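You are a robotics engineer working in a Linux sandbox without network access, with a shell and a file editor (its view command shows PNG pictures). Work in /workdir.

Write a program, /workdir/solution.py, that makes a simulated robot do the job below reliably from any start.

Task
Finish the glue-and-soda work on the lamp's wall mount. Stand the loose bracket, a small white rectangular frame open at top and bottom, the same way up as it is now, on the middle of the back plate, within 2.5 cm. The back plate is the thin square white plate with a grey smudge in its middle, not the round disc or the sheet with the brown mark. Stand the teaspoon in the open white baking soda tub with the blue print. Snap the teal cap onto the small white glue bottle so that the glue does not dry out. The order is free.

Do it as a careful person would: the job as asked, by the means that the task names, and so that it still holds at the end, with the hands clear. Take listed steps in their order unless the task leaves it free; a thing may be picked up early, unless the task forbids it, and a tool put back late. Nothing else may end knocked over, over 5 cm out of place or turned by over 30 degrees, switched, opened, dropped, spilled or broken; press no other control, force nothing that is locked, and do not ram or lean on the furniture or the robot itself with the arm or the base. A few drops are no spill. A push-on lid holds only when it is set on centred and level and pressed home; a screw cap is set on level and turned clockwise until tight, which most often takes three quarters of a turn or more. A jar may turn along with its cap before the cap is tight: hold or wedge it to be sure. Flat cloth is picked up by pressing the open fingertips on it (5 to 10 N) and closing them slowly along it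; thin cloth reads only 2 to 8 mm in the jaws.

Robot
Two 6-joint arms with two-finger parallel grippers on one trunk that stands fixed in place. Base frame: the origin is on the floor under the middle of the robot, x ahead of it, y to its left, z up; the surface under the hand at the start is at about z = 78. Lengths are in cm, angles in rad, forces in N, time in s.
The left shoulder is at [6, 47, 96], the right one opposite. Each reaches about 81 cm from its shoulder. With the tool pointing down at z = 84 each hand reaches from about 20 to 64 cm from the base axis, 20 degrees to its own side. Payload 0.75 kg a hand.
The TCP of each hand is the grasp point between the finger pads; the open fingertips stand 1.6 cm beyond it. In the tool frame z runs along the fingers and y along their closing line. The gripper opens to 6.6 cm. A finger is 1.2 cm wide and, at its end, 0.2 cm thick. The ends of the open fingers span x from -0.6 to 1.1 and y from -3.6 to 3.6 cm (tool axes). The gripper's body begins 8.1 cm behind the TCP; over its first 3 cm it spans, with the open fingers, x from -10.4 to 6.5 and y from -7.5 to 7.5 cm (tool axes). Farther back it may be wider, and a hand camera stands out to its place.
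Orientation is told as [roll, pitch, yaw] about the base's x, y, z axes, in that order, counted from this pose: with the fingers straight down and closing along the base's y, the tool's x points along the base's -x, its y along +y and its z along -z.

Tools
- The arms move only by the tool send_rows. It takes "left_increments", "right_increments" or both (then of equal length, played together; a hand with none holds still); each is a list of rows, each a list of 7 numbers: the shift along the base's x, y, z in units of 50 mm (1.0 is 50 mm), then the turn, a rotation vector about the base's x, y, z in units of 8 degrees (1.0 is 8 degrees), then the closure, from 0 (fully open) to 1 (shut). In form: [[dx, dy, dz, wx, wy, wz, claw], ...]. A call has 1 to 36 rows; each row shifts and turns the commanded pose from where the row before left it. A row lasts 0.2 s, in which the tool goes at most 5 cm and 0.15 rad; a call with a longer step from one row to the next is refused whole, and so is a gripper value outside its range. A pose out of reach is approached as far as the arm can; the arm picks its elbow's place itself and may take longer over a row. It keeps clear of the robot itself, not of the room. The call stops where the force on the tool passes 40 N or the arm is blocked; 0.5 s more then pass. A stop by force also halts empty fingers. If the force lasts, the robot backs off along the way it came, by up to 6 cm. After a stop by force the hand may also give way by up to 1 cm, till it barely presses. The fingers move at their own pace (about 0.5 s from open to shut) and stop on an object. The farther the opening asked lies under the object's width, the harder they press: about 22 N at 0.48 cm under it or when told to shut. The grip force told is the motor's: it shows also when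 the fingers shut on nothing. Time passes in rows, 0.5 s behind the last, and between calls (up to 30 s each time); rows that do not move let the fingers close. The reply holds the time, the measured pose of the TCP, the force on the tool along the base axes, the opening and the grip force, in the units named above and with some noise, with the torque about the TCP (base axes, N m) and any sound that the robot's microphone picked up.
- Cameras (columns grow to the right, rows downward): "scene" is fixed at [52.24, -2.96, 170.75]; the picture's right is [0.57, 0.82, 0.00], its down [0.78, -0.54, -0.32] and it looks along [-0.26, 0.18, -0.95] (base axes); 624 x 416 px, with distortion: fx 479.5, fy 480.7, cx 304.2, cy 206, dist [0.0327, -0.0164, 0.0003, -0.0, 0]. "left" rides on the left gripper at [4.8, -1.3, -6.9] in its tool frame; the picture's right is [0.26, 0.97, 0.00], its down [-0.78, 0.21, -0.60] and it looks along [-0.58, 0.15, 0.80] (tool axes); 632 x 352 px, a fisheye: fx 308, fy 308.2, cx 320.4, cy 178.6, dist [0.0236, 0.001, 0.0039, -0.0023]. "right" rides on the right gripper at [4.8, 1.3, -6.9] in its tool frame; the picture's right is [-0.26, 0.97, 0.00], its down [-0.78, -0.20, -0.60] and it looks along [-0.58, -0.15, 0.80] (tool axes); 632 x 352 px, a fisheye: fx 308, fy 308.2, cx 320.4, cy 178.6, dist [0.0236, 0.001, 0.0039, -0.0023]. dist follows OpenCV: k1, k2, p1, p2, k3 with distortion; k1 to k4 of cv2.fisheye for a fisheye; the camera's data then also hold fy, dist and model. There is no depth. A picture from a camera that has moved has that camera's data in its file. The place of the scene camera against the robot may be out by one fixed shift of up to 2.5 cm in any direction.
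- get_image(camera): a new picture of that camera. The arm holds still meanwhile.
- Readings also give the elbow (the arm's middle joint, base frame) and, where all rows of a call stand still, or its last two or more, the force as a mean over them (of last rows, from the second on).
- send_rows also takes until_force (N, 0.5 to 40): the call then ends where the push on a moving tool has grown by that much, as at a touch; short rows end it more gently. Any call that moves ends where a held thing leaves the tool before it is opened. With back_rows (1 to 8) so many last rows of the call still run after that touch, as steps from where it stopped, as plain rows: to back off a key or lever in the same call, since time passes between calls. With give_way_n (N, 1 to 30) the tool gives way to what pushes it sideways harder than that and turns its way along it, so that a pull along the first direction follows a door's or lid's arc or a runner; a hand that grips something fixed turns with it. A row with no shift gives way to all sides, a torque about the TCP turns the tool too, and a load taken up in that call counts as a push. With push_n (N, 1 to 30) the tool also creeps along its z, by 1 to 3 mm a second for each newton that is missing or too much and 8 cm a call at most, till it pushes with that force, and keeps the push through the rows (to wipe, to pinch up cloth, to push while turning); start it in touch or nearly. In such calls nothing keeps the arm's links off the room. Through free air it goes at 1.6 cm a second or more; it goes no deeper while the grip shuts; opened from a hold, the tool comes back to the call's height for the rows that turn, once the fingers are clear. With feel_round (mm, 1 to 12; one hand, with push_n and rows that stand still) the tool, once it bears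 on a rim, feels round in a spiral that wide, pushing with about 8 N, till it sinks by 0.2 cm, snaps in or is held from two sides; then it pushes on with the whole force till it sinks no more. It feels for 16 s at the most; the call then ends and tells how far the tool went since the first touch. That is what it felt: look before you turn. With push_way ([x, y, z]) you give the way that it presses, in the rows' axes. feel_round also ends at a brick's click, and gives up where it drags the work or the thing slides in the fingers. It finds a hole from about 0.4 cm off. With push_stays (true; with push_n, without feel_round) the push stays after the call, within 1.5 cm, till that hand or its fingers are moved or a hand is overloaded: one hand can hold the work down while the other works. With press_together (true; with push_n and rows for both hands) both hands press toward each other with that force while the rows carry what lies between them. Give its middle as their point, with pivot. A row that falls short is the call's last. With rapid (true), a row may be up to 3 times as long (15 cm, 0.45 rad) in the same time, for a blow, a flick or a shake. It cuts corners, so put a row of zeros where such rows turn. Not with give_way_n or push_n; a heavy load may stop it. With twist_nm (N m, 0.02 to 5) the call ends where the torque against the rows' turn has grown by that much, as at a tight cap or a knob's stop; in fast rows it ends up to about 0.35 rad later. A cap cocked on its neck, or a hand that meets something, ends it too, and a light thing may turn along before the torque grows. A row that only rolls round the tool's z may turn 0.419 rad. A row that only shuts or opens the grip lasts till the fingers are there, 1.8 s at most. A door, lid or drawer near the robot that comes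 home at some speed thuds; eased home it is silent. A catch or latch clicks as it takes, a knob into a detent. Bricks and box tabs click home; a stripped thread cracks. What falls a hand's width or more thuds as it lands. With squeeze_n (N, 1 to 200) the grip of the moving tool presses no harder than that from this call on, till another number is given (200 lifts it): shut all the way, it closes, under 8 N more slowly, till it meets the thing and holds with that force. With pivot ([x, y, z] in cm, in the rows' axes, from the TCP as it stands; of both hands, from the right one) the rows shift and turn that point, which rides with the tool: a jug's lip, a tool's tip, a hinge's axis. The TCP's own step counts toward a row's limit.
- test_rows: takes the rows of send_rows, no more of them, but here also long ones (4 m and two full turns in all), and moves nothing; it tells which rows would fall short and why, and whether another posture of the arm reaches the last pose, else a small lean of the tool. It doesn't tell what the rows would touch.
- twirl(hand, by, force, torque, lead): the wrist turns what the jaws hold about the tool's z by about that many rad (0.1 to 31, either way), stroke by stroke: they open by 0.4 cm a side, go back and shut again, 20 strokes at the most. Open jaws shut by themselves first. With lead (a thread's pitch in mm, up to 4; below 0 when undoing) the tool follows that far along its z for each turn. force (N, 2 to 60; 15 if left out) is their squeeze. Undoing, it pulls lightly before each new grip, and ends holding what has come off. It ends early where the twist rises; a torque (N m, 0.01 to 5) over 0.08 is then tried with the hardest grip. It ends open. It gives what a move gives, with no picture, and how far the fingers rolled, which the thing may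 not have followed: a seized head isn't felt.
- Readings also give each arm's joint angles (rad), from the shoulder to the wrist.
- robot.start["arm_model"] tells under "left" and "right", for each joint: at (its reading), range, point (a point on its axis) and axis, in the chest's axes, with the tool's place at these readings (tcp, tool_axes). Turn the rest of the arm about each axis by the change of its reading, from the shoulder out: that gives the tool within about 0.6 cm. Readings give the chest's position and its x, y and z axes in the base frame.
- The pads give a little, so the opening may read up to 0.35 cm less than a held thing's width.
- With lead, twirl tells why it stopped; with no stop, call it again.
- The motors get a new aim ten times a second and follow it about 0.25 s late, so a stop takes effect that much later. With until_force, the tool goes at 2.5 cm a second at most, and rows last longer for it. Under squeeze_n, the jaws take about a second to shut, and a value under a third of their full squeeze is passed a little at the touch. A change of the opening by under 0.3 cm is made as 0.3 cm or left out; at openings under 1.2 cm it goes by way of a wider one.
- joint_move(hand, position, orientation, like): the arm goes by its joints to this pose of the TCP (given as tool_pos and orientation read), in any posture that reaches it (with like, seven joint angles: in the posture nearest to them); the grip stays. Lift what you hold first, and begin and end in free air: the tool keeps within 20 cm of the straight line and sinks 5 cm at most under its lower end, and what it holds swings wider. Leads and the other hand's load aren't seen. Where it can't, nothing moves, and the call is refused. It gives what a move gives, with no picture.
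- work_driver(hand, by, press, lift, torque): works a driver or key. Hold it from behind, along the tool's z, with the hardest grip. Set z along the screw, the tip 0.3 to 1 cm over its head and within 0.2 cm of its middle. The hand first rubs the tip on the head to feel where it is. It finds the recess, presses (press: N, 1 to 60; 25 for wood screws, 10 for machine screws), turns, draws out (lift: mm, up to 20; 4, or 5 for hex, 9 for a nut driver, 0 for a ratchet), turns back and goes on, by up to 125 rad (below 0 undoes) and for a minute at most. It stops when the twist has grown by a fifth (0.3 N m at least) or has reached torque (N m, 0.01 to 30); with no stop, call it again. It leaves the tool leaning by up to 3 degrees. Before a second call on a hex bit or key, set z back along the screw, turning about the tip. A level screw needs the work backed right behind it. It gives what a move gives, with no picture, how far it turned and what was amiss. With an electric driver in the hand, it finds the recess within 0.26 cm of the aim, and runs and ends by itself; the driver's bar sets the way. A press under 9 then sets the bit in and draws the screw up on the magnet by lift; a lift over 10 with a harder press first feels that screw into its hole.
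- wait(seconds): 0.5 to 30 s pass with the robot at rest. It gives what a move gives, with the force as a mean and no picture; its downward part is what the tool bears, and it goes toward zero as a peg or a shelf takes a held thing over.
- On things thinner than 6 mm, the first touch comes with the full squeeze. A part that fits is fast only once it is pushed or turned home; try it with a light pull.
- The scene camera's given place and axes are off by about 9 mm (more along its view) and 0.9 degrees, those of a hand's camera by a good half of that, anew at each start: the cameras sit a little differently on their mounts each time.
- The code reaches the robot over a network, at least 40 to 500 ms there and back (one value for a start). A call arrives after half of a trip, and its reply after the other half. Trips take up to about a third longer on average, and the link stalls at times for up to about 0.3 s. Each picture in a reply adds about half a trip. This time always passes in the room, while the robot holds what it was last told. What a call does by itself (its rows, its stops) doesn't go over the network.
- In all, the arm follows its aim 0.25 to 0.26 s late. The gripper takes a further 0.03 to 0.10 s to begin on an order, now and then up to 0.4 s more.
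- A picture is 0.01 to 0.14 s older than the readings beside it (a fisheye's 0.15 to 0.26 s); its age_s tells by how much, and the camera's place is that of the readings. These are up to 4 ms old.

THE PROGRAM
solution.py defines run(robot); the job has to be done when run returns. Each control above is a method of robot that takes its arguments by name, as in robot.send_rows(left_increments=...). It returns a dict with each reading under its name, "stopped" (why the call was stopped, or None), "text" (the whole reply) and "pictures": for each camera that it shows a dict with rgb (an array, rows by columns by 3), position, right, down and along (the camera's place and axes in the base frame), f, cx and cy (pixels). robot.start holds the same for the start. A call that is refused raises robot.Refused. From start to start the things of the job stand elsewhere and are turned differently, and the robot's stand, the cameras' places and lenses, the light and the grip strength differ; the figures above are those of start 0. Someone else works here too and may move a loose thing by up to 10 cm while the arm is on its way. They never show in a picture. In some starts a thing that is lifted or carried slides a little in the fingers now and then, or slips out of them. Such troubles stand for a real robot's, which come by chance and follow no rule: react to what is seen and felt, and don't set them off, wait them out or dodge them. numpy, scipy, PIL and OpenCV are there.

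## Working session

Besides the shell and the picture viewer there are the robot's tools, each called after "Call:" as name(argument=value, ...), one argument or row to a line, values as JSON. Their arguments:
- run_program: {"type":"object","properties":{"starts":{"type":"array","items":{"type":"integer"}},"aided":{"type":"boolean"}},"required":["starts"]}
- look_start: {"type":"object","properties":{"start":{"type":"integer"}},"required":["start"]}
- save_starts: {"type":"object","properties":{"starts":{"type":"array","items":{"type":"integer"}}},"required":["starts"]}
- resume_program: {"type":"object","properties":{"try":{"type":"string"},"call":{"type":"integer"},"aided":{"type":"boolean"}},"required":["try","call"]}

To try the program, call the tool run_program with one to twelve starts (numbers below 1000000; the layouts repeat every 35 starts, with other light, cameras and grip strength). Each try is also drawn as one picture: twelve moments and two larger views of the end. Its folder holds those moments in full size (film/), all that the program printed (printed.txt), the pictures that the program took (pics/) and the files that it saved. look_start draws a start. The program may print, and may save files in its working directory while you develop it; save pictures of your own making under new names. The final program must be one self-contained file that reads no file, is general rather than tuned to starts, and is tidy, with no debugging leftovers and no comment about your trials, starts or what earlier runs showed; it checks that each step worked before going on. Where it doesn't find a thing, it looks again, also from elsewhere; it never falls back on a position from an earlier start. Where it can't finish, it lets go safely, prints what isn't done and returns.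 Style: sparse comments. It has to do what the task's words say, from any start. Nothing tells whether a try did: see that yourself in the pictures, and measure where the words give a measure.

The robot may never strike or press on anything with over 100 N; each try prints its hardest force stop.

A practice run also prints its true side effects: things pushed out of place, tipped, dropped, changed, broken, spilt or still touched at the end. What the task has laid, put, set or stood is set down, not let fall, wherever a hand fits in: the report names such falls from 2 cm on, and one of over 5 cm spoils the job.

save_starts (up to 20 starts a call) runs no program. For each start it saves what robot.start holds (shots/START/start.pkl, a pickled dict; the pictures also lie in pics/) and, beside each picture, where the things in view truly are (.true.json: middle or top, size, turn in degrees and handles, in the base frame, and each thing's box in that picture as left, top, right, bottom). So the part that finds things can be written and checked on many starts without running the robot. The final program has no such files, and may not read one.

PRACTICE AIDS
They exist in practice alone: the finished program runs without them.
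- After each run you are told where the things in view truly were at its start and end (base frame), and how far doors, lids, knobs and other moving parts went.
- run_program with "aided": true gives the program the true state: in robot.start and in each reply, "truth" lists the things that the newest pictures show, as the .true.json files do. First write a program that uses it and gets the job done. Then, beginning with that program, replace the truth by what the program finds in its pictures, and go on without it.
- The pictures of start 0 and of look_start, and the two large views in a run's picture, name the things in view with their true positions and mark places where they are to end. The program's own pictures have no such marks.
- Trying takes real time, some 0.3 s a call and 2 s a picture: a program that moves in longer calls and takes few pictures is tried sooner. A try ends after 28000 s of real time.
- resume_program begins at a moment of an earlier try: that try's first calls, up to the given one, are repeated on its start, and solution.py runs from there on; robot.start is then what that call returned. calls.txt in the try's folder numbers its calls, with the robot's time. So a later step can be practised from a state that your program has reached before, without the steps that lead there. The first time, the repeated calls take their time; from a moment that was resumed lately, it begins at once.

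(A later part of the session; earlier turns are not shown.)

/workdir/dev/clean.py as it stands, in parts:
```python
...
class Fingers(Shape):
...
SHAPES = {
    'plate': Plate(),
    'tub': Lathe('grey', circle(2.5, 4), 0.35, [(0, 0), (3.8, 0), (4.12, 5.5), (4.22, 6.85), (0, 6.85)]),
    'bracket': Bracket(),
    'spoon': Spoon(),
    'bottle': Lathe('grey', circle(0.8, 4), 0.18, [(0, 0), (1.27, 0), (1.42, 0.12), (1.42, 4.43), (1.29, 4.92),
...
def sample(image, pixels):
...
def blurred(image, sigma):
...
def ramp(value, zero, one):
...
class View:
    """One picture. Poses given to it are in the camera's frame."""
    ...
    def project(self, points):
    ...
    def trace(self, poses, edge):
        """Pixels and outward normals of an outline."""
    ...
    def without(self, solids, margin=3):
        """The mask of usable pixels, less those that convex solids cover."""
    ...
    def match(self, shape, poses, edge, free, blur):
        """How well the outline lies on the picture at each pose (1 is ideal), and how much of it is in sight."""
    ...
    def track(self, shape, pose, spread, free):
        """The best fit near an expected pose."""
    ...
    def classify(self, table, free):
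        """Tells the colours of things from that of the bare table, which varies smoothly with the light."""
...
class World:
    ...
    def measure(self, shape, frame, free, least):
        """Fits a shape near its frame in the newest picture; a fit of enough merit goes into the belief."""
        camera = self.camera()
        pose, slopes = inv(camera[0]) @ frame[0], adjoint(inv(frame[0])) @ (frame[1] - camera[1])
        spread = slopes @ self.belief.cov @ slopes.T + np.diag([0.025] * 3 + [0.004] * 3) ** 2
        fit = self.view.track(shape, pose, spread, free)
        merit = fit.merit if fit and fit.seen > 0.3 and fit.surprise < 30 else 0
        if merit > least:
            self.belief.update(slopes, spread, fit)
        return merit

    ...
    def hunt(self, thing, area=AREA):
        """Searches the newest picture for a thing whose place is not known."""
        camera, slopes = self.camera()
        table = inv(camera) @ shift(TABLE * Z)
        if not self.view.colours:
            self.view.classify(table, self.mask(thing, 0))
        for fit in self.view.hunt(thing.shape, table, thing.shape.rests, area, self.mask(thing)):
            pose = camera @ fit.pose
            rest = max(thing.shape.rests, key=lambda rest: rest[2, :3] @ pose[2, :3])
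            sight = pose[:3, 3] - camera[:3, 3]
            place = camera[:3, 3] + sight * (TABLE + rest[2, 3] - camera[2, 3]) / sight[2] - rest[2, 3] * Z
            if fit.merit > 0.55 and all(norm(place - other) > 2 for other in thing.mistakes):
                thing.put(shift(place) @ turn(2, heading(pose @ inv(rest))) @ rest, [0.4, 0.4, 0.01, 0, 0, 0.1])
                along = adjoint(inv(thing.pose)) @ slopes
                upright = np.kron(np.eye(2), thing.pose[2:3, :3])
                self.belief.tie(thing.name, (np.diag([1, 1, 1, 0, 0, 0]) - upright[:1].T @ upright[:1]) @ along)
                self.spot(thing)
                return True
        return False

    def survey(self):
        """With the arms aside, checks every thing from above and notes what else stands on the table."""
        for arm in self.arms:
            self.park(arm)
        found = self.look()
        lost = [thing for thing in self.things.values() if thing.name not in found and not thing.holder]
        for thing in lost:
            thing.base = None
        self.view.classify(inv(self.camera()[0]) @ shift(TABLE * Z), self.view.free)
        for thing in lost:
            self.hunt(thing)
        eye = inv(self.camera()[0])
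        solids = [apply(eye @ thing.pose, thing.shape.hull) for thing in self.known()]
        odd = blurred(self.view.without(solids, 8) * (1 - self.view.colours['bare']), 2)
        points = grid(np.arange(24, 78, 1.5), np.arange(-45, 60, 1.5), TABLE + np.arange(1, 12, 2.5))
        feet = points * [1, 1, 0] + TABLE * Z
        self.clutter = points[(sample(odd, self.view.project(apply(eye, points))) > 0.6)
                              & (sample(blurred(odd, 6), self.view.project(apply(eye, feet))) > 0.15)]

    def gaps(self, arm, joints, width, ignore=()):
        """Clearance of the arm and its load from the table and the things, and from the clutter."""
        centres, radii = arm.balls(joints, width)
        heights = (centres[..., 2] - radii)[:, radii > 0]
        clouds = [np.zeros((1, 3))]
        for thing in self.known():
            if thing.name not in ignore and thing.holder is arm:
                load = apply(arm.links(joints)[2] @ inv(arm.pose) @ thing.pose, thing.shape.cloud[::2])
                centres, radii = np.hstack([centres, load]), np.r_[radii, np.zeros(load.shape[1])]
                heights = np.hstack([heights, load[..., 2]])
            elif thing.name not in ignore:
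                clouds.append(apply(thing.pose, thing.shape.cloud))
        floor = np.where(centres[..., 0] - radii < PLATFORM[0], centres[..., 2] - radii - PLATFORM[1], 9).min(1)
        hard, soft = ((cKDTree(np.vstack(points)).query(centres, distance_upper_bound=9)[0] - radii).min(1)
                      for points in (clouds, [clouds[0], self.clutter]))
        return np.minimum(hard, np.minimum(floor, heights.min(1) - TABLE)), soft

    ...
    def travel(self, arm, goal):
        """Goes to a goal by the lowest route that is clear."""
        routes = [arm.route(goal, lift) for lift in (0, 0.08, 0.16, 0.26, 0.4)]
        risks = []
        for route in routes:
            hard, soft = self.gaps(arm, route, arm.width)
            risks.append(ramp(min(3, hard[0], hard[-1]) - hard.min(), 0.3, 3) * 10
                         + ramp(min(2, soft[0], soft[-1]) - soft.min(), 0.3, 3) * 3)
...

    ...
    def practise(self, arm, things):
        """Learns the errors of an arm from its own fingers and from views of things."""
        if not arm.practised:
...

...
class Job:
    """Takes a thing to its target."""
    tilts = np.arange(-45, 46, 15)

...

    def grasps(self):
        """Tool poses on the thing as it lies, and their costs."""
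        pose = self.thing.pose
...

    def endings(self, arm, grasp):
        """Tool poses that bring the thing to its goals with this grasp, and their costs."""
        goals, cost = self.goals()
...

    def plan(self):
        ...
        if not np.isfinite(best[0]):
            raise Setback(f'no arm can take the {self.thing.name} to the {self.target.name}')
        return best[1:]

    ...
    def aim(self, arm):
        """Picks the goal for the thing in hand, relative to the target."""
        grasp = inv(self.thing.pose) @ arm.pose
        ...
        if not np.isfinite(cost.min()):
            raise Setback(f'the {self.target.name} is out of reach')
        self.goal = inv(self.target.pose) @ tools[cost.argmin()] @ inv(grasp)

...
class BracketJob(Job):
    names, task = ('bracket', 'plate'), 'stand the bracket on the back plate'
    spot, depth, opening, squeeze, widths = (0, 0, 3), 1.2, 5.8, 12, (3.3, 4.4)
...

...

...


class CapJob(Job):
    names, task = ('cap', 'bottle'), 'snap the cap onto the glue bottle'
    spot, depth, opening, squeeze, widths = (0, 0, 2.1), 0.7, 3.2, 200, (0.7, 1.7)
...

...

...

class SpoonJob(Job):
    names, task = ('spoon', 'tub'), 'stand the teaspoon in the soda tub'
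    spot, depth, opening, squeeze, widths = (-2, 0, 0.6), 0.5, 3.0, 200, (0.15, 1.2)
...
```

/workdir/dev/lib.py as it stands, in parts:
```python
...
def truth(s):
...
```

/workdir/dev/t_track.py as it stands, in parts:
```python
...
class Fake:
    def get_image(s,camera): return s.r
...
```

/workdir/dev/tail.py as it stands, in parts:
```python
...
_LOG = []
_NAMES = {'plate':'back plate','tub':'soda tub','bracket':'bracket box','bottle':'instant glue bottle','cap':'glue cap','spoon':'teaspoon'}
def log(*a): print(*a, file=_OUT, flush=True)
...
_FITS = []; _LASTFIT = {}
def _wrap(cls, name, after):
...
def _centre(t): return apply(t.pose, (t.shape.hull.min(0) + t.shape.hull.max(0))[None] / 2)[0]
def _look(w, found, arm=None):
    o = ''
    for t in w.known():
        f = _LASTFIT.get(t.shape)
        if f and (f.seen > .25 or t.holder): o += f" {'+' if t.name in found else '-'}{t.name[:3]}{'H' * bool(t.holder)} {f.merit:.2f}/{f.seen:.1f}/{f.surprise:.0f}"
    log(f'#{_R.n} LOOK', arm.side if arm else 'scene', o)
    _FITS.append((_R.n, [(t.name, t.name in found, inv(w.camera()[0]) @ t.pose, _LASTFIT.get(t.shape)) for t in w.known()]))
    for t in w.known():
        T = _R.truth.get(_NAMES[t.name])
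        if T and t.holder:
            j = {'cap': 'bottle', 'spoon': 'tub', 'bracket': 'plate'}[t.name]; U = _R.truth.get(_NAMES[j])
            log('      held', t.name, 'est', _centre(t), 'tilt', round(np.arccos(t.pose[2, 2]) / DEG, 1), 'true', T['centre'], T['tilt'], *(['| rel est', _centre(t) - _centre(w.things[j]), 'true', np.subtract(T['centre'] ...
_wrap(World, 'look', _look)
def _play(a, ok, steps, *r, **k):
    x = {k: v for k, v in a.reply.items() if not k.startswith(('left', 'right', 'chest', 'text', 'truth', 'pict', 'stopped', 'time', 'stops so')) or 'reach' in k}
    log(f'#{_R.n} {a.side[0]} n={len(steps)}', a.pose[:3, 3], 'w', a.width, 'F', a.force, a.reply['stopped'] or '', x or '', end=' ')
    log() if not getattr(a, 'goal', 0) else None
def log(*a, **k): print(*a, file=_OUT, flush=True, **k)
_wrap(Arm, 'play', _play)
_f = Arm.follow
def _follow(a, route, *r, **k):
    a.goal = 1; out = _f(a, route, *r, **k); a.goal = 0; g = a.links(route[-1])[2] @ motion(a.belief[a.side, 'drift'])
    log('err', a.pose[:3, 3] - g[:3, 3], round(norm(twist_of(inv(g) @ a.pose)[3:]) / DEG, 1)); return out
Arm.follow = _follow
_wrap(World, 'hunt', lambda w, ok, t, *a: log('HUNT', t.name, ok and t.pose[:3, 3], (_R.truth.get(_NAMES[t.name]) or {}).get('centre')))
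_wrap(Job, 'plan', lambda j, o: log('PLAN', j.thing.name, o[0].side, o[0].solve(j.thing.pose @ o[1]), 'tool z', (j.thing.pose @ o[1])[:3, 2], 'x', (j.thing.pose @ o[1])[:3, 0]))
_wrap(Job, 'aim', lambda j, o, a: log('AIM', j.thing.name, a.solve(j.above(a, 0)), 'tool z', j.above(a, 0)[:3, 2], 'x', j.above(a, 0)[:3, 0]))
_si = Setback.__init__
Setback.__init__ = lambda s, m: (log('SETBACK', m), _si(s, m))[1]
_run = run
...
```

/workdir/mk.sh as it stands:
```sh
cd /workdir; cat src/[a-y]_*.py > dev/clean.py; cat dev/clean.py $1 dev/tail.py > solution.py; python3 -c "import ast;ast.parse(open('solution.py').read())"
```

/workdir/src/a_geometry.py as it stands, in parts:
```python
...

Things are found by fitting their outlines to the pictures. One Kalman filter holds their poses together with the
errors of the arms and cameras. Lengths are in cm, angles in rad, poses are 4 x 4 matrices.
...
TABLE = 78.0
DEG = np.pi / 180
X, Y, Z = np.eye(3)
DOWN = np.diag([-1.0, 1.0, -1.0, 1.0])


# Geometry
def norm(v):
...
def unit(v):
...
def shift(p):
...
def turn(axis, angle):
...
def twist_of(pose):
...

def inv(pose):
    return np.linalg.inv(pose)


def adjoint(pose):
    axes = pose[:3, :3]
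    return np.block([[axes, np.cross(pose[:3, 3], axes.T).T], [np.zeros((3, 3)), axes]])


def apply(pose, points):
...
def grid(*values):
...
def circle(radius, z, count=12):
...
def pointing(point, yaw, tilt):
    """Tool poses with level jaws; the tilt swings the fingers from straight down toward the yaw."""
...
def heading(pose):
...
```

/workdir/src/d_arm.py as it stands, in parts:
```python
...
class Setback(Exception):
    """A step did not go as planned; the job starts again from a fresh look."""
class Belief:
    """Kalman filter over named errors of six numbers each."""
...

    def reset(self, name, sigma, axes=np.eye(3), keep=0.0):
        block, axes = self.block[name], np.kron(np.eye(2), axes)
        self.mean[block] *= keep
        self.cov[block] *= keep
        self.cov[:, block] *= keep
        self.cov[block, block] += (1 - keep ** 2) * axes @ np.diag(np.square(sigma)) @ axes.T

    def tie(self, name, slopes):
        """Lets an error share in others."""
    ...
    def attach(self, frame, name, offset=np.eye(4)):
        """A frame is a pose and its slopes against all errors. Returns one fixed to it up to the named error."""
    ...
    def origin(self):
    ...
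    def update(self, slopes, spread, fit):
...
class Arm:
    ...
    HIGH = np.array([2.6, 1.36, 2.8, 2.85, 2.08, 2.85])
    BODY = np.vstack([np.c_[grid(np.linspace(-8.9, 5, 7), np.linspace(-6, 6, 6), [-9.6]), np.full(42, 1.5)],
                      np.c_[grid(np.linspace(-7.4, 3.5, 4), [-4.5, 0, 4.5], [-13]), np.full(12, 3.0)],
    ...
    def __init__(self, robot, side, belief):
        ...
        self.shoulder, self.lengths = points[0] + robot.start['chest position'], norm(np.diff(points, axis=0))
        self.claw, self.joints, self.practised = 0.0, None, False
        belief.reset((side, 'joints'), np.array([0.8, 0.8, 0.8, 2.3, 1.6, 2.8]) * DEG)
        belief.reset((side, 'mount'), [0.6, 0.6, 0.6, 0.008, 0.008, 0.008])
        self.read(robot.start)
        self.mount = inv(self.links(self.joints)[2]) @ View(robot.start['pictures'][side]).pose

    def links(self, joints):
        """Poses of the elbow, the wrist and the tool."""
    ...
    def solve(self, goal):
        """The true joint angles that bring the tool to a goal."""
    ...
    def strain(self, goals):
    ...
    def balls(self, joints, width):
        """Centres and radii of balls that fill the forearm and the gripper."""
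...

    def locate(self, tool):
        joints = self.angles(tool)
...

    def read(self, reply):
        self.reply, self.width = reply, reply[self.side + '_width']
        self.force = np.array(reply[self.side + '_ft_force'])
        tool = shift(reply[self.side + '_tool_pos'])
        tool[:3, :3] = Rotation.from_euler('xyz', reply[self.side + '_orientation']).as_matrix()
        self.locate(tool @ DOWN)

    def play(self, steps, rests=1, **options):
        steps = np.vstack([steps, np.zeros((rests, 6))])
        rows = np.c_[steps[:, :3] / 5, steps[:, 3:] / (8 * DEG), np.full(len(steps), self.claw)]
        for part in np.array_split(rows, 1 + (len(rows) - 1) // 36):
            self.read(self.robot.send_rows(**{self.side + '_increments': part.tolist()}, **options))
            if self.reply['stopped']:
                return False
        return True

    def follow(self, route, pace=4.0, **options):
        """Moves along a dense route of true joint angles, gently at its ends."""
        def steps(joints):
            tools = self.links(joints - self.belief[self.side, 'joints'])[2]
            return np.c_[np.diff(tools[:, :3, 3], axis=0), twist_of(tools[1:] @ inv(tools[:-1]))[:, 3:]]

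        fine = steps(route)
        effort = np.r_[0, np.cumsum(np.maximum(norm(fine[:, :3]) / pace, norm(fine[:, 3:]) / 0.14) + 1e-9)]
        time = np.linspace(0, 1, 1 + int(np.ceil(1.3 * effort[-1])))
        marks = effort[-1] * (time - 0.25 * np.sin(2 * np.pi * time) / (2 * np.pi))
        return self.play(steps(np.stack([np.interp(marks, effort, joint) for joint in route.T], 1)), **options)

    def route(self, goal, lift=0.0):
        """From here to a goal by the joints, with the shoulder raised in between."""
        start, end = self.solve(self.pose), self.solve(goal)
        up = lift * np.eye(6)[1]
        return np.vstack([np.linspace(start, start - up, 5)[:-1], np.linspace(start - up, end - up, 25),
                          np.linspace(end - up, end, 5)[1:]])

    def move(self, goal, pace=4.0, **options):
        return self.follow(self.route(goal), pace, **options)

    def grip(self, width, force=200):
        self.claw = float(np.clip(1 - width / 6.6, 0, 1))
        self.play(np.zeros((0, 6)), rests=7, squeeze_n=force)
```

```bash
cd /workdir && cp -r src dev/src_v1 && python3 - <<'E'
import re
p='src/d_arm.py';s=open(p).read()
s=s.replace('''    def reset(self, name, sigma, axes=np.eye(3), keep=0.0):
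        block, axes = self.block[name], np.kron(np.eye(2), axes)
        self.mean[block] *= keep
        self.cov[block] *= keep
        self.cov[:, block] *= keep
        self.cov[block, block] += (1 - keep ** 2) * axes @ np.diag(np.square(sigma)) @ axes.T
''','''    def widen(self, name, sigma, frame=np.eye(4)):
        block, scaled = self.block[name], adjoint(frame) * sigma
        self.cov[block, block] += scaled @ scaled.T

    def reset(self, name, sigma, frame=np.eye(4), keep=0.0):
        block = self.block[name]
        self.mean[block] *= keep
        self.cov[block] *= keep
        self.cov[:, block] *= keep
        self.widen(name, np.sqrt(1 - keep ** 2) * np.array(sigma), frame)
''')
s=s.replace('''    BODY = np.vstack''','''    SLACK = np.array([0.003, 0.017, 0.005, 0.004, 0.004, 0.003])  # how far friction lets each joint trail
    BODY = np.vstack''')
s=s.replace('''        self.claw, self.joints, self.practised = 0.0, None, False
''','''        self.claw, self.slack, self.sounds = 0.0, np.zeros(6), ''
        self.joints, self.load, self.practised = None, None, False
''')
s=s.replace('''        self.mount = inv(self.links(self.joints)[2]) @ View(robot.start['pictures'][side]).pose
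''','''        self.lens = View(robot.start['pictures'][side])
        self.mount = inv(self.links(self.joints)[2]) @ self.lens.pose
''')
s=s.replace('''    def locate(self, tool):''','''    def solids(self):
        """Convex parts that cover the arm, the fingers first."""
        elbow, wrist, _ = self.links(self.joints)
        hand = Fingers(self.width).solids + [grid([-10.5, 6.5], [-7.5, 7.5], [-8, -18])]
        corners = np.array([self.shoulder, elbow[:3, 3], wrist[:3, 3]])[:, None] + grid(*[[-4.5, 4.5]] * 3)
        return [apply(self.pose, part) for part in hand] + [np.vstack(corners[:2]), np.vstack(corners[1:])]

    def sees(self, tools, points, width):
        """The share of some points that the hand's camera would see from each pose."""
        free = self.lens.without([apply(inv(self.mount), part) for part in Fingers(width).solids])
        return sample(free, self.lens.project(apply(inv(tools @ self.mount), points))).mean(-1)

    def locate(self, tool):''')
s=s[:s.index('    def read(self, reply):')]+'''    def read(self, reply):
        self.reply, self.width = reply, reply[self.side + '_width']
        self.force = np.array(reply[self.side + '_ft_force'])
        self.sounds += str(reply.get('heard') or '')
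        tool = shift(reply[self.side + '_tool_pos'])
        tool[:3, :3] = Rotation.from_euler('xyz', reply[self.side + '_orientation']).as_matrix()
        self.locate(tool @ DOWN)

    def play(self, steps, rests=1, **options):
        """Plays steps of the tool; tells whether they ran to their end."""
        steps = np.vstack([np.reshape(steps, (-1, 6)), np.zeros((rests, 6))])
        rows = np.c_[steps[:, :3] / 5, steps[:, 3:] / (8 * DEG), np.full(len(steps), self.claw)]
        for part in np.array_split(rows, 1 + (len(rows) - 1) // 36):
            self.read(self.robot.send_rows(**{self.side + '_increments': part.tolist()}, **options))
            if self.load and self.width < self.load.girth:
                thing = self.load
                thing.put(thing.pose, np.zeros(6))
                thing.lost = thing.fallen = True
                raise Setback(f'the {thing.name} slipped out of the fingers')
            if self.reply['stopped']:
                return False
        return True

    def follow(self, route, pace=4.0, **options):
        """Moves along a dense route of true joint angles, gently at its ends, and takes up the joints' slack."""
        def steps(joints):
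            tools = self.links(joints - self.belief[self.side, 'joints'])[2]
            return difference(tools[1:], tools[:-1])

        aims = [route[0] + self.slack]
        for before, after in zip(route, route[1:]):
            self.slack = np.clip(self.slack + 5 * (after - before), -self.SLACK, self.SLACK)
            aims.append(after + self.slack)
        fine = steps(np.array(aims))
        effort = np.r_[0, np.cumsum(np.maximum(norm(fine[:, :3]) / pace, norm(fine[:, 3:]) / 0.14) + 1e-9)]
        time = np.linspace(0, 1, 1 + int(np.ceil(1.3 * effort[-1])))
        marks = effort[-1] * (time - 0.25 * np.sin(2 * np.pi * time) / (2 * np.pi))
        ended = self.play(steps(np.stack([np.interp(marks, effort, aim) for aim in np.transpose(aims)], 1)), **options)
        if not ended and 'until_force' not in options:
            raise Setback(f"the {self.side} arm was stopped: {self.reply['stopped']}")
        return ended

    def route(self, goal, lift=0.0):
        """From here to a goal by the joints, with the shoulder raised in between."""
        start, end = self.solve(self.pose), np.clip(self.solve(goal), self.LOW - 0.1, self.HIGH + 0.1)
        up = lift * np.eye(6)[1]
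        return np.vstack([np.linspace(start, start - up, 5)[:-1], np.linspace(start - up, end - up, 25),
                          np.linspace(end - up, end, 5)[1:]])

    def move(self, goal, pace=4.0, **options):
        return self.follow(self.route(goal), pace, **options)

    def grip(self, width, force=200):
        self.claw = float(np.clip(1 - width / 6.6, 0, 1))
        self.play([], rests=7, squeeze_n=force)
'''
open(p,'w').write(s)
p='src/a_geometry.py';s=open(p).read()
s=s.replace('''def inv(pose):
    return np.linalg.inv(pose)
''','''def inv(pose):
    return np.linalg.inv(pose)


def difference(goal, start):
    """The shift and the turn about the base's axes that lead from one pose to another."""
    return np.concatenate([(goal - start)[..., :3, 3], twist_of(goal @ inv(start))[..., 3:]], -1)
''')
s=s.replace('''DOWN = np.diag([-1.0, 1.0, -1.0, 1.0])
''','''DOWN = np.diag([-1.0, 1.0, -1.0, 1.0])
PAD, TIP = 0.38, 1.5  # the middle of the finger pads along the tool's x, and the fingertips along its z
''')
open(p,'w').write(s)
E
cat > src/e_world.py <<'E'

# What is where

GOOD = 0.3  # merit of a fit that counts as a sighting
PLATFORM = (19, 85)  # front and top of the robot's own stand


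class Thing:
    def __init__(self, name, belief):
        self.name, self.shape, self.belief = name, SHAPES[name], belief
        self.base, self.holder, self.girth = shift([42, 0, TABLE]), None, 0
        self.lost, self.fallen, self.placed, self.mistakes = True, False, False, []

    def frame(self):
        return self.belief.attach(self.holder.frame() if self.holder else self.belief.origin(), self.name, self.base)

    @property
    def pose(self):
        return self.frame()[0]

    @property
    def middle(self):
        return apply(self.pose, self.shape.hull).mean(0)

    @property
    def pivot(self):
        """The frame that errors are told in: between the finger pads, or else with the base's axes."""
        return inv(self.base) @ shift([PAD, 0, TIP - 0.5] if self.holder else self.base[:3, 3])

    def put(self, pose, sigma, holder=None):
        if self.holder:
            self.holder.load = None
        if holder:
            holder.load, pose = self, inv(holder.pose) @ pose
        self.holder, self.base, self.lost = holder, pose, False
        self.belief.reset(self.name, sigma, self.pivot)

    def miss(self):
        self.lost, self.placed = True, False
        self.mistakes.append(self.pose[:3, 3])
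        raise Setback(f'the {self.name} is not where it was expected')


class World:
    AREA = (21, 69, -46, 50)
    SLIDE = [0.5, 0.02, 0.5, 0.02, 0.2, 0.02]

    def __init__(self, robot):
        self.robot = robot
        sides = ('left', 'right')
        self.belief = Belief(['scene', *SHAPES] + [(s, part) for s in sides for part in ('joints', 'drift', 'mount')])
        self.belief.reset('scene', [1.5, 1.5, 2, 0.015, 0.015, 0.015])
        self.arms = [Arm(robot, side, self.belief) for side in sides]
        self.things = {name: Thing(name, self.belief) for name in SHAPES}
        self.clutter = np.zeros((0, 3))
        self.view = self.viewer = None

    def known(self):
        return [thing for thing in self.things.values() if not thing.lost]

    def shoot(self, arm=None):
        name = arm.side if arm else 'scene'
        self.view, self.viewer = View(self.robot.get_image(camera=name)['pictures'][name]), arm
        if arm:
            arm.locate(self.view.pose @ inv(arm.mount))

    def camera(self):
        arm = self.viewer
        if arm:
            return self.belief.attach(arm.frame(), (arm.side, 'mount'), arm.mount)
        return self.belief.attach(self.belief.origin(), 'scene', self.view.pose)

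    def mask(self, thing=None, distance=np.inf, margin=3):
        """Pixels that neither the robot nor other things within a distance cover."""
        eye = inv(self.camera()[0])
        solids = self.viewer.solids()[:4] if self.viewer else [part for arm in self.arms for part in arm.solids()]
        for other in self.known():
            flat = thing and distance < np.inf and other.name in ('plate', 'spoon')
            if other is not thing and not flat and norm(apply(eye, other.middle[None])) < distance:
                solids.append(apply(other.pose, other.shape.hull))
        solids = [apply(eye, points) for points in solids]
        return self.view.without([points for points in solids if points[:, 2].min() > 0], margin)

    def measure(self, shape, frame, free, least):
        """Fits a shape near its frame in the newest picture; a fit of enough merit goes into the belief."""
        camera = self.camera()
        pose, slopes = inv(camera[0]) @ frame[0], adjoint(inv(frame[0])) @ (frame[1] - camera[1])
        if pose[2, 3] < 0.3 * norm(pose[:3, 3]):
            return None
        spread = slopes @ self.belief.cov @ slopes.T + np.diag([0.025] * 3 + [0.004] * 3) ** 2
        fit = self.view.track(shape, pose, spread, free)
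        if not fit or fit.seen < 0.3:
            return None
        merit = fit.merit * (fit.surprise < 30)
        if merit > least:
            self.belief.update(slopes, spread, fit)
        return merit

    def spot(self, thing, least=GOOD):
        """The merit of a thing's fit, or None if it is out of sight."""
        distance = norm(thing.middle - self.camera()[0][:3, 3]) if thing.name != 'plate' else 999
        return self.measure(thing.shape, thing.frame(), self.mask(thing, distance), least)

    def mind_slide(self, thing):
        """Lets go of what was known about the grasp if a shifted one fits the picture clearly better."""
        before, cov = self.spot(thing, np.inf) or 0, self.belief.cov.copy()
        self.belief.widen(thing.name, self.SLIDE, thing.pivot)
        if (self.spot(thing, np.inf) or 0) < max(GOOD, before + 0.04):
            self.belief.cov = cov

    def look(self, arm=None):
        """Takes a picture and returns the merits of the things that should be in it."""
        self.shoot(arm)
        if arm and arm.load:
            self.mind_slide(arm.load)
        things = sorted(self.known(), key=lambda thing: -(self.spot(thing, np.inf) or 0))
        merits = {thing: self.spot(thing) for thing in things}
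        return {thing: merit for thing, merit in merits.items() if merit is not None}

    def confirm(self, arm, thing):
        """The thing has to be seen at its place, by the hand's camera or, if it is out of that one's sight, from above."""
        merit = self.look(arm).get(thing)
        if (self.look().get(thing, 0) if merit is None else merit) < GOOD:
            thing.miss()

    def watch(self, arm, thing):
        """The thing must not be plainly gone."""
        if self.look(arm).get(thing, 1) < GOOD / 2:
            thing.miss()

    def hunt(self, thing, area=AREA):
        """Searches the newest picture for a thing whose place is not known."""
        camera, slopes = self.camera()
        table = inv(camera) @ shift(TABLE * Z)
        if not self.view.colours:
            self.view.classify(table, self.mask(None, 0))
        rests, options = thing.shape.rests[:None if thing.fallen else 1], []
        for fit in self.view.hunt(thing.shape, table, rests, area, self.mask(thing, 999)):
            pose = camera @ fit.pose
            rest = max(rests, key=lambda rest: rest[2, :3] @ pose[2, :3])
            sight = pose[:3, 3] - camera[:3, 3]
            place = camera[:3, 3] + sight * (TABLE + rest[2, 3] - camera[2, 3]) / sight[2]
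            merit = fit.merit - 0.15 * sum(norm(place - other) < 2 for other in thing.mistakes)
            options.append((merit, shift(place - rest[:3, 3]) @ turn(2, heading(pose @ inv(rest))) @ rest))
        merit, pose = max(options, key=lambda option: option[0], default=(0, None))
        if merit > 0.55:
            thing.put(pose, [0.4, 0.4, 0.01, 0, 0, 0.1])
            self.belief.tie(thing.name, adjoint(thing.pivot)[:, :2] @ (adjoint(shift(-pose[:3, 3])) @ slopes)[:2])
            self.spot(thing)
        return not thing.lost

    def seek(self, thing, poses, sigma):
        """Tries whether the newest picture shows a thing at about one of some poses."""
        eye, free = inv(self.camera()[0]), self.mask(thing, 0)
        scores = [self.view.match(thing.shape, pose, thing.shape.outline(inv(pose)[:3, 3]), free, 3)[0]
                  for pose in eye @ poses]
        merits = []
        for pose in poses[np.argsort(scores)[-4:]]:
            thing.put(pose, sigma)
            merits.append(self.measure(thing.shape, thing.frame(), free, np.inf) or 0)
        thing.put(poses[np.argsort(scores)[-4:]][np.argmax(merits)], sigma)
        thing.lost = (self.measure(thing.shape, thing.frame(), free, GOOD) or 0) < GOOD
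        return not thing.lost

    def survey(self):
        """With the arms aside, checks every thing from above and notes what else stands on the table."""
        for arm in self.arms:
            self.park(arm)
        for thing, merit in self.look().items():
            thing.lost = merit < GOOD and not thing.holder and not thing.placed
        self.view.classify(inv(self.camera()[0]) @ shift(TABLE * Z), self.mask(None, 0))
        for thing in self.things.values():
            if thing.lost:
                self.hunt(thing)
        if not any(arm.load for arm in self.arms):
            eye, odd = inv(self.camera()[0]), blurred(self.mask(margin=8) * (1 - self.view.colours['bare']), 2)
            points = grid(np.arange(24, 78, 1.5), np.arange(-45, 60, 1.5), TABLE + np.arange(1, 12, 2.5))
            feet = points * [1, 1, 0] + TABLE * Z
            self.clutter = points[(sample(odd, self.view.project(apply(eye, points))) > 0.6)
                                  & (sample(blurred(odd, 6), self.view.project(apply(eye, feet))) > 0.15)]

    def find(self, thing):
        """Searches the table with the hands' cameras, outward from where a lost thing was last."""
        last = thing.pose[:3, 3] * [1, 1, 0] + TABLE * Z
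        points = grid([29, 43, 57], np.arange(-36, 46, 18), [TABLE])
        for point in [last, *points[np.argsort(norm(points - last))]]:
            arm = min(self.arms, key=lambda arm: norm(arm.shoulder - point) - 99 * bool(arm.load))
            if thing.lost and self.overlook(arm, point, distance=26):
                self.look(arm)
                self.hunt(thing, (max(point[0] - 16, self.AREA[0]), point[0] + 16, point[1] - 16, point[1] + 16))
        if thing.lost:
            thing.fallen = True
            raise Setback(f'the {thing.name} was not found')

    def gaps(self, arm, joints, width, ignore=()):
        """Clearance of the arm and its load from the table and the things, and from the clutter."""
        centres, radii = arm.balls(joints, width)
        heights = (centres[..., 2] - radii)[:, radii > 0]
        clouds = [np.zeros((1, 3))]
        for thing in self.known():
            if thing not in ignore and thing.holder is arm:
                load = apply(arm.links(joints)[2] @ inv(arm.pose) @ thing.pose, thing.shape.cloud[::2])
                centres, radii = np.hstack([centres, load]), np.r_[radii, np.zeros(load.shape[1])]
                heights = np.hstack([heights, load[..., 2]])
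            elif thing not in ignore:
                clouds.append(apply(thing.pose, thing.shape.cloud))
        floor = np.where(centres[..., 0] - radii < PLATFORM[0], centres[..., 2] - radii - PLATFORM[1], 9).min(1)
        hard, soft = ((cKDTree(np.vstack(points)).query(centres, distance_upper_bound=9)[0] - radii).min(1)
                      for points in (clouds, [clouds[0], self.clutter]))
        return np.minimum(hard, np.minimum(floor, heights.min(1) - TABLE)), soft

    def cost(self, arm, goals, width, ignore=(), least=0.5):
        cost = arm.strain(goals)
        able = np.isfinite(cost)
        if able.any():
            hard, soft = self.gaps(arm, arm.solve(goals[able]), width, ignore)
            cost[able] += np.where(hard < least, np.inf, 3 * ramp(hard, least + 2, least) ** 2) + 2 * ramp(soft, 2, 0)
        return cost

    def travel(self, arm, goal):
        """Goes to a goal by the lowest route that is clear."""
        routes = [arm.route(goal, lift) for lift in (0, 0.08, 0.16, 0.26, 0.4)]
        risks = []
        for route in routes:
            hard, soft = self.gaps(arm, route, arm.width)
            risks.append(ramp(min(3, hard[0], hard[-1]) - hard.min(), 0.3, 3) * 10
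                         + ramp(min(2, soft[0], soft[-1]) - soft.min(), 0.3, 3) * 3)
        arm.follow(routes[np.argmin(np.array(risks) + 0.05 * np.arange(len(routes)))])

    def withdraw(self, arm):
        """Straight up, until the fingers and their load are above the things."""
        parts = arm.solids()[:4] + ([apply(arm.load.pose, arm.load.shape.hull)] if arm.load else [])
        rise = TABLE + (6 if arm.load is self.things['bracket'] else 11) - np.vstack(parts)[:, 2].min()
        if rise > 0.5:
            arm.move(shift(rise * Z) @ arm.pose, 2)

    def park(self, arm):
        """Clears the view from above; a load stays low over the table."""
        goals = pointing([[30, np.copysign(52, arm.shoulder[1]), TABLE + 27]], 0, 0)
        if arm.load:
            goals = shift(np.vstack([circle(24, 0, 24), circle(24, 6, 24)])) @ arm.pose
            places = goals[:, :3, 3]
            cost = self.cost(arm, goals, arm.width, least=2) + 0.1 * (norm(places - arm.shoulder) + places[:, 2])
            cost += 5 * ramp(places[:, 0], 32, 24)
            goals = goals[np.argsort(cost)[:min(1, np.isfinite(cost).sum())]]
        if len(goals) and norm(arm.pose[:3, 3] - goals[0, :3, 3]) > 6:
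            self.travel(arm, goals[0])

    def take_over(self, arm):
        for other in self.arms:
            if other is not arm:
                self.park(other)

    def overlook(self, arm, point, swing=None, distance=18):
        """Turns the camera to a point from some way off, if asked with the hand swung from the arm's own heading."""
        out = point - arm.shoulder
        yaw, tilt = grid(np.arange(-120, 121, 15), np.arange(-20, 71, 10)).T * DEG
        goals = pointing(point, np.arctan2(out[1], out[0]) + yaw, tilt) @ shift([0.3 * distance - 2.7, 0, -distance])
        cost = self.cost(arm, goals, arm.width, least=2) + 1.5 * tilt ** 2
        cost += 0.1 * norm(arm.solve(goals) - arm.joints) ** 2 if swing is None else 2 * (yaw - swing) ** 2
        if np.isfinite(cost.min()):
            self.take_over(arm)
            self.travel(arm, goals[cost.argmin()])
        return np.isfinite(cost.min())

    def inspect(self, arm, thing, swing=None):
        if self.overlook(arm, thing.middle, swing):
            self.confirm(arm, thing)

    def practise(self, arm, things):
        """Learns the errors of an arm from its own fingers and from views of things."""
        if not arm.practised:
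            for width in (0, 6.6):
                arm.grip(width)
                self.shoot(arm)
                self.measure(Fingers(arm.width), arm.frame(), self.view.free, GOOD)
            for thing, swing in zip(things * 2, (0, -0.9, 0.9)):
                self.overlook(arm, thing.middle, swing)
                self.look(arm)
            arm.practised = True
E
cat > src/f_jobs.py <<'E'

# The jobs

class Job:
    """Takes a thing to its target."""
    tilts = np.arange(-45, 46, 15)

    def __init__(self, world):
        self.world, (self.thing, self.target) = world, (world.things[name] for name in self.names)
        self.thing.girth = self.widths[0]
        self.arm = self.goal = self.home = None

    def grasps(self):
        """Tool poses on the thing as it lies, and their costs."""
        pose = self.thing.pose
        axis = pose[:3, 2 * self.thing.shape.round]
        yaws = np.arange(0, 360, 15) * DEG if abs(axis[2]) > 0.9 else np.arctan2(axis[1], axis[0]) + np.array([0, np.pi])
        yaw, tilt = grid(yaws, self.tilts * DEG).T
        tools = pointing(apply(pose, np.array([self.spot]))[0], yaw, tilt) @ shift([-PAD, 0, self.depth - TIP])
        lowest = apply(tools, np.array([(PAD - 0.5, 0, TIP), (PAD + 0.5, 0, TIP)]))[..., 2].min(1)
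        return shift(np.outer(np.maximum(TABLE + 0.1 - lowest, 0), Z)) @ tools, 1.5 * tilt ** 2

    def endings(self, arm, grasp):
        """Tool poses that bring the thing to its goals with this grasp, and their costs."""
        goals, cost = self.goals()
        tools = goals @ grasp
        hovers, outline = shift(self.hover * Z) @ tools, apply(self.target.pose, self.target.shape.hull)
        cost = cost + self.world.cost(arm, tools, self.opening, (self.thing, self.target)) + arm.strain(hovers)
        return tools, cost + 0.5 * (1 + tools[:, 2, 2]) + 2 * ramp(arm.sees(hovers, outline, self.widths[0]), 0.5, 0.2)

    def plan(self):
        tools, base = self.grasps()
        grasps, options = inv(self.thing.pose) @ tools, []
        for arm in self.world.arms:
            costs = base + sum(self.world.cost(arm, tools @ shift(-back * Z), self.opening, [self.thing]) * share
                               for back, share in ((0, 1), (4, 0.3), (9, 0.3)))
            for i in np.argsort(costs)[:min(30, np.isfinite(costs).sum())]:
                ends, cost = self.endings(arm, grasps[i])
                cost += 0.03 * norm(arm.solve(ends) - arm.solve(tools[i])) ** 2
                options.append((costs[i] + cost.min(), arm, grasps[i]))
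        best = min(options, key=lambda option: option[0], default=[np.inf])
        if not np.isfinite(best[0]):
            raise Setback(f'no arm can take the {self.thing.name} to the {self.target.name}')
        return best[1:]

    def pick(self):
        world, thing = self.world, self.thing
        self.arm, grasp = arm, _ = self.plan()
        world.practise(arm, [self.target, thing])
        world.inspect(arm, self.target)
        arm.grip(self.opening)
        world.travel(arm, thing.pose @ grasp @ shift(-9 * Z))
        world.confirm(arm, thing)
        for back in (5, 3, 1.5, 0.6, 0):
            arm.move(thing.pose @ grasp @ shift(-back * Z), 1.5)
            if back > 1:
                world.watch(arm, thing)
        arm.grip(0, self.squeeze)
        if not self.widths[0] < arm.width < self.widths[1]:
            thing.miss()
        self.home, held = thing.pose, inv(arm.pose) @ thing.pose
        held[1, 3] -= apply(held, np.array([self.spot]))[0, 1]
        thing.put(arm.pose @ held, self.play, arm)
        arm.move(shift(3 * Z) @ arm.pose, 1.5)
        world.look(arm)

    def aim(self):
        """Picks the goal for the thing in hand, relative to the target."""
        grasp = inv(self.thing.pose) @ self.arm.pose
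        tools, cost = self.endings(self.arm, grasp)
        cost += 0.03 * norm(self.arm.solve(tools) - self.arm.joints) ** 2
        if not np.isfinite(cost.min()):
            self.put_back()
            raise Setback(f'the {self.target.name} is out of reach')
        self.goal = inv(self.target.pose) @ tools[cost.argmin()] @ inv(grasp)

    def above(self, height, goal=None):
        goal = self.target.pose @ self.goal if goal is None else goal
        return shift(height * Z) @ goal @ inv(self.thing.pose) @ self.arm.pose

    def approach(self, heights):
        """Carries the thing over its goal and down, looking at both before each step."""
        self.aim()
        self.world.travel(self.arm, self.above(self.hover))
        self.world.confirm(self.arm, self.target)
        for height in heights:
            self.arm.move(self.above(height), 1.5)
            self.world.watch(self.arm, self.target)

    def let_go(self):
        arm = self.arm
        self.thing.put(self.thing.pose, [0.3, 0.3, 0.2, 0.03, 0.03, 0.05])
        arm.grip(self.opening)
        arm.move(shift(7 * unit(Z - 0.5 * arm.pose[:3, 2])) @ arm.pose, 1.5)

    def put_back(self):
        """Sets the thing down at a free place near the one that it came from."""
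        goals = shift(grid(np.arange(-12, 13, 3), np.arange(-12, 13, 3), [0])) @ self.home
        cost = self.world.cost(self.arm, self.above(2.5, goals), self.opening)
        cost += 0.1 * norm(goals[:, :3, 3] - self.home[:3, 3]) + 9 * ramp(goals[:, 0, 3], 30, 24)
        self.world.travel(self.arm, self.above(4, goals[cost.argmin()]))
        for height in (1.5, 0.5, 0):
            self.arm.move(self.above(height, goals[cost.argmin()]), 1)
        self.let_go()

    def check(self):
        self.thing.placed = False
        self.world.inspect(self.arm, self.target)
        self.thing.placed = self.judge()
        if not self.thing.placed:
            raise Setback(f'the {self.thing.name} has not ended as it should')

    def attempt(self):
        world = self.world
        world.survey()
        world.find(self.target)
        world.find(self.thing)
        if not self.thing.holder:
            self.pick()
        self.deliver()
        self.check()

    def recover(self):
        if self.arm:
            if self.arm.load:
                self.arm.play([], rests=4)
            elif self.arm.claw == 1:
                self.arm.grip(self.opening)
            self.world.withdraw(self.arm)


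class BracketJob(Job):
    names, task = ('bracket', 'plate'), 'stand the bracket on the back plate'
    spot, depth, opening, squeeze, widths = (0, 0, 3), 1.2, 5.8, 200, (3.3, 4.4)
    play, hover = [0.2, 0.05, 0.2, 0.01, 0.05, 0.02], 4

    def goals(self):
        yaws = np.arange(0, 360, 15) * DEG
        return self.target.pose @ shift(0.2 * Z) @ turn(2, yaws), 0 * yaws

    def deliver(self):
        self.approach((2, 1, 0.4))
        self.arm.move(self.above(-0.1), 1)
        self.let_go()

    def judge(self):
        poses = np.vstack([self.thing.pose[None], self.goals()[0][:12]])
        return (self.world.seek(self.thing, poses, [0.6, 0.6, 0.1, 0.01, 0.01, 0.1])
                and norm(self.thing.pose[:3, 3] - self.target.pose[:3, 3]) < 1.5)


class CapJob(Job):
    names, task = ('cap', 'bottle'), 'snap the cap onto the glue bottle'
    spot, depth, opening, squeeze, widths = (0, 0, 2.1), 0.7, 3.2, 200, (0.7, 1.7)
    play, hover = [0.15, 0.04, 0.15, 0.02, 0.06, 0.02], 5
    snapped = False

    def goals(self):
        yaws = np.arange(0, 360, 15) * DEG
        return self.target.pose @ shift(6.6 * Z) @ turn(2, yaws), 0 * yaws

    def deliver(self):
        arm = self.arm
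        self.approach((3.6, 2.8))
        for _ in range(6):
            if norm(difference(self.above(2.5), arm.pose)[:2]) < 0.12:
                break
            arm.move(self.above(2.5), 1)
            self.world.confirm(arm, self.target)
        for height in (1.6, 0.8):
            arm.move(self.above(height), 1)
            self.world.watch(arm, self.target)
        self.press()
        self.let_go()

    def press(self):
        """Bears down step by step, holding the line, until the cap snaps; then takes the load off again."""
        arm, seat = self.arm, self.above(0)
        start, sent, arm.sounds = arm.pose, np.zeros(6), ''
        for _ in range(20):
            step = difference(seat, arm.pose)
            sunk, step[2] = step[2], -0.35
            ended = arm.play(step, rests=2)
            sent = sent + step if ended else difference(arm.pose, start)
            self.snapped = 'snap' in arm.sounds
            if self.snapped or not ended or arm.force[2] > 34 or sunk > 1.2:
                break
        arm.play([(difference(arm.pose, start) - sent) / 4] * 4)
        self.snapped = 'snap' in arm.sounds

    def judge(self):
        return self.world.seek(self.thing, self.goals()[0][:1], [0.2, 0.2, 0.3, 0.03, 0.03, 0]) and self.snapped


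class SpoonJob(Job):
    names, task = ('spoon', 'tub'), 'stand the teaspoon in the soda tub'
    spot, depth, opening, squeeze, widths = (-2, 0, 0.6), 0.5, 3.0, 200, (0.15, 1.2)
    play, hover = [0.2, 0.05, 0.15, 0.05, 0.06, 0.03], 8

    def leaning(self, out, yaw, pitch, roll):
        tips = self.target.pose @ turn(2, yaw) @ shift(np.outer(out, X) + 0.6 * Z)
        return tips @ turn(1, pitch) @ turn(0, roll) @ shift([-7, 0, -0.7])

    def goals(self):
        yaw, pitch, roll = grid(np.arange(0, 360, 20), [52, 62], np.arange(-90, 91, 30)).T * DEG
        return self.leaning(1.5, yaw, pitch, roll), 0.2 * roll ** 2

    def deliver(self):
        self.approach((7, 4, 2))
        self.arm.move(self.above(0), 0.6, until_force=8)
        self.let_go()

    def judge(self):
        yaw, pitch, roll = grid(np.arange(0, 360, 6), [43, 50, 58], [0, 180]).T * DEG
        poses = self.leaning(6.3 / np.tan(pitch) - 3.9, yaw, pitch, roll)
        return self.world.seek(self.thing, poses, [0.6, 0.6, 0.3, 0.1, 0.1, 0.1])


def succeeds(job, step, robot):
    """Runs a step of a job; after a setback the hand is brought back to a safe height."""
    try:
        step()
        return True
    except (Setback, robot.Refused) as setback:
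        print(f'{job.task}: {setback}')
    for _ in range(3):
        try:
            job.recover()
            break
        except (Setback, robot.Refused) as setback:
            print(f'{job.task}: {setback}')
    return False


def run(robot):
    world = World(robot)
    jobs = [kind(world) for kind in (BracketJob, CapJob, SpoonJob)]
    for _ in range(2):
        for job in jobs:
            for _ in range(4):
                if not job.thing.placed:
                    succeeds(job, job.attempt, robot)
            if job.thing.holder:
                succeeds(job, job.put_back, robot)
        for job in jobs[:-1]:
            if job.thing.placed:
                succeeds(job, job.check, robot)
        if all(job.thing.placed for job in jobs):
            break
    succeeds(jobs[-1], world.survey, robot)
    for job in jobs:
        print('done:' if job.thing.placed else 'NOT DONE:', job.task)
E
python3 - <<'E'
p='/workdir/dev/tail.py';s=open(p).read()
a=s.index('def _look(');b=s.index("_wrap(World, 'look', _look)")
s=s[:a]+'''def _look(w, found, arm=None):
    o = ''
    for t in w.known():
        f = _LASTFIT.get(t.shape)
        if f and (f.seen > .25 or t.holder): o += f" {'+' if found.get(t, 0) > GOOD else '-' if t in found else '?'}{t.name[:3]}{'H' * bool(t.holder)} {f.merit:.2f}/{f.seen:.1f}/{f.surprise:.0f}"
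    log(f'#{_R.n} LOOK', arm.side if arm else 'scene', o)
    _FITS.append((_R.n, [(t.name, found.get(t, 0) > GOOD, inv(w.camera()[0]) @ t.pose, _LASTFIT.get(t.shape)) for t in w.known()]))
    for t in w.things.values():
        T = _R.truth.get(_NAMES[t.name])
        if T and t.holder:
            j = {'cap': 'bottle', 'spoon': 'tub', 'bracket': 'plate'}[t.name]; U = _R.truth.get(_NAMES[j])
            log('      held', t.name, 'est', _centre(t), 'tilt', round(np.arccos(t.pose[2, 2]) / DEG, 1), 'true', T['centre'], T['tilt'], *(['| relerr', _centre(t) - _centre(w.things[j]) - np.subtract(T['centre'], U['centre']), 'true', np.subtract(T['centre'], U['centre']).round(1), 'tgt tilt', U['tilt']] if U else []))
        elif T:
            old = _WAS.get(t.name)
            if old is not None and (norm(np.subtract(T['centre'], old[0])) > .35 or abs(T['tilt'] - old[1]) > 4): log('      TRUE MOVE', t.name, old, '->', T['centre'], T['tilt'], 'hand', *[a.pose[:3, 3] for a in w.arms if a is w.viewer])
        if T: _WAS[t.name] = (T['centre'], T['tilt'])
_WAS = {}
def _seek(w, ok, t, *a):
    f = _LASTFIT.get(t.shape); log('SEEK', t.name, ok, f and round(f.merit, 2), _centre(t), (_R.truth.get(_NAMES[t.name]) or {}).get('centre'))
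    _FITS.append((_R.n, [(t.name, ok, inv(w.camera()[0]) @ t.pose, _LASTFIT.get(t.shape)) for t in w.things.values()]))
_wrap(World, 'seek', _seek)
_ms = World.mind_slide
def _slide(w, t):
    c = w.belief.cov.trace(); _ms(w, t)
    if w.belief.cov.trace() > c + 1e-6: log('      SLIDE', t.name)
World.mind_slide = _slide
'''+s[b:]
s=s.replace("_wrap(Job, 'aim', lambda j, o, a: log('AIM', j.thing.name, a.solve(j.above(a, 0)), 'tool z', j.above(a, 0)[:3, 2], 'x', j.above(a, 0)[:3, 0]))","_wrap(Job, 'aim', lambda j, o: log('AIM', j.thing.name, j.arm.solve(j.above(0)), 'tool z', j.above(0)[:3, 2], 'x', j.above(0)[:3, 0]))\n_cp = CapJob.press\ndef _press(j):\n    log('PRESS'); n = _R.n; _cp(j); log('PRESSED', j.snapped, 'steps', _R.n - n - 1, 'F', np.round([o[j.arm.side + '_ft_force'][2] for _, _, o in _LOG[n + 1:]]).astype(int))\nCapJob.press = _press")
s=s.replace("""    log() if not getattr(a, 'goal', 0) else None""","""    log() if not getattr(a, 'goal', 0) else None""")
s=s.replace("a.goal = 1; out = _f(a, route, *r, **k); a.goal = 0; g","a.goal = 1\n    try: out = _f(a, route, *r, **k)\n    finally: a.goal = 0\n    g")
s=s.replace("(log('SETBACK', m), _si(s, m))[1]","(log(f'\\nSETBACK #{_R.n}', m), _si(s, m))[1]")
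s=s.replace("n={len(steps)}","n={len(np.reshape(steps, (-1, 6)))}")
open(p,'w').write(s)
E
sh mk.sh; cat dev/t_plan.py
```

```text
exec(open('/workdir/dev/lib.py').read())
class Fake:pass
for s in range(35):
    R=Fake();R.start=pickle.load(open(f'shots/{s}/start.pkl','rb'));W=World(R);T=truth(s);o=f'{s:2d}'
    for t in W.things.values():t.put(tpose(t.name,T[NAMES[t.name]]),np.zeros(6))
    for K in (BracketJob,CapJob,SpoonJob):
        j=K(W);t0=time.time()
        try:
            a,g=j.plan();p=j.thing.pose@g;e,c=j.endings(a,g);k=(c+.03*norm(a.solve(e)-a.solve(p))**2).argmin();e=e[k]
            o+=f' | {a.side[0]} tilt {np.arccos(-p[2,2])/DEG:2.0f}>{np.arccos(-e[2,2])/DEG:2.0f} gap {min(9,W.gaps(a,a.solve(p)[None],j.opening,j.names[:1])[0][0]):.1f} c {c[k]:.1f} {time.time()-t0:.1f}s'
            j.thing.put(e@inv(g),np.zeros(6))
        except Setback as x:o+=' | '+str(x)
    print(o)
```

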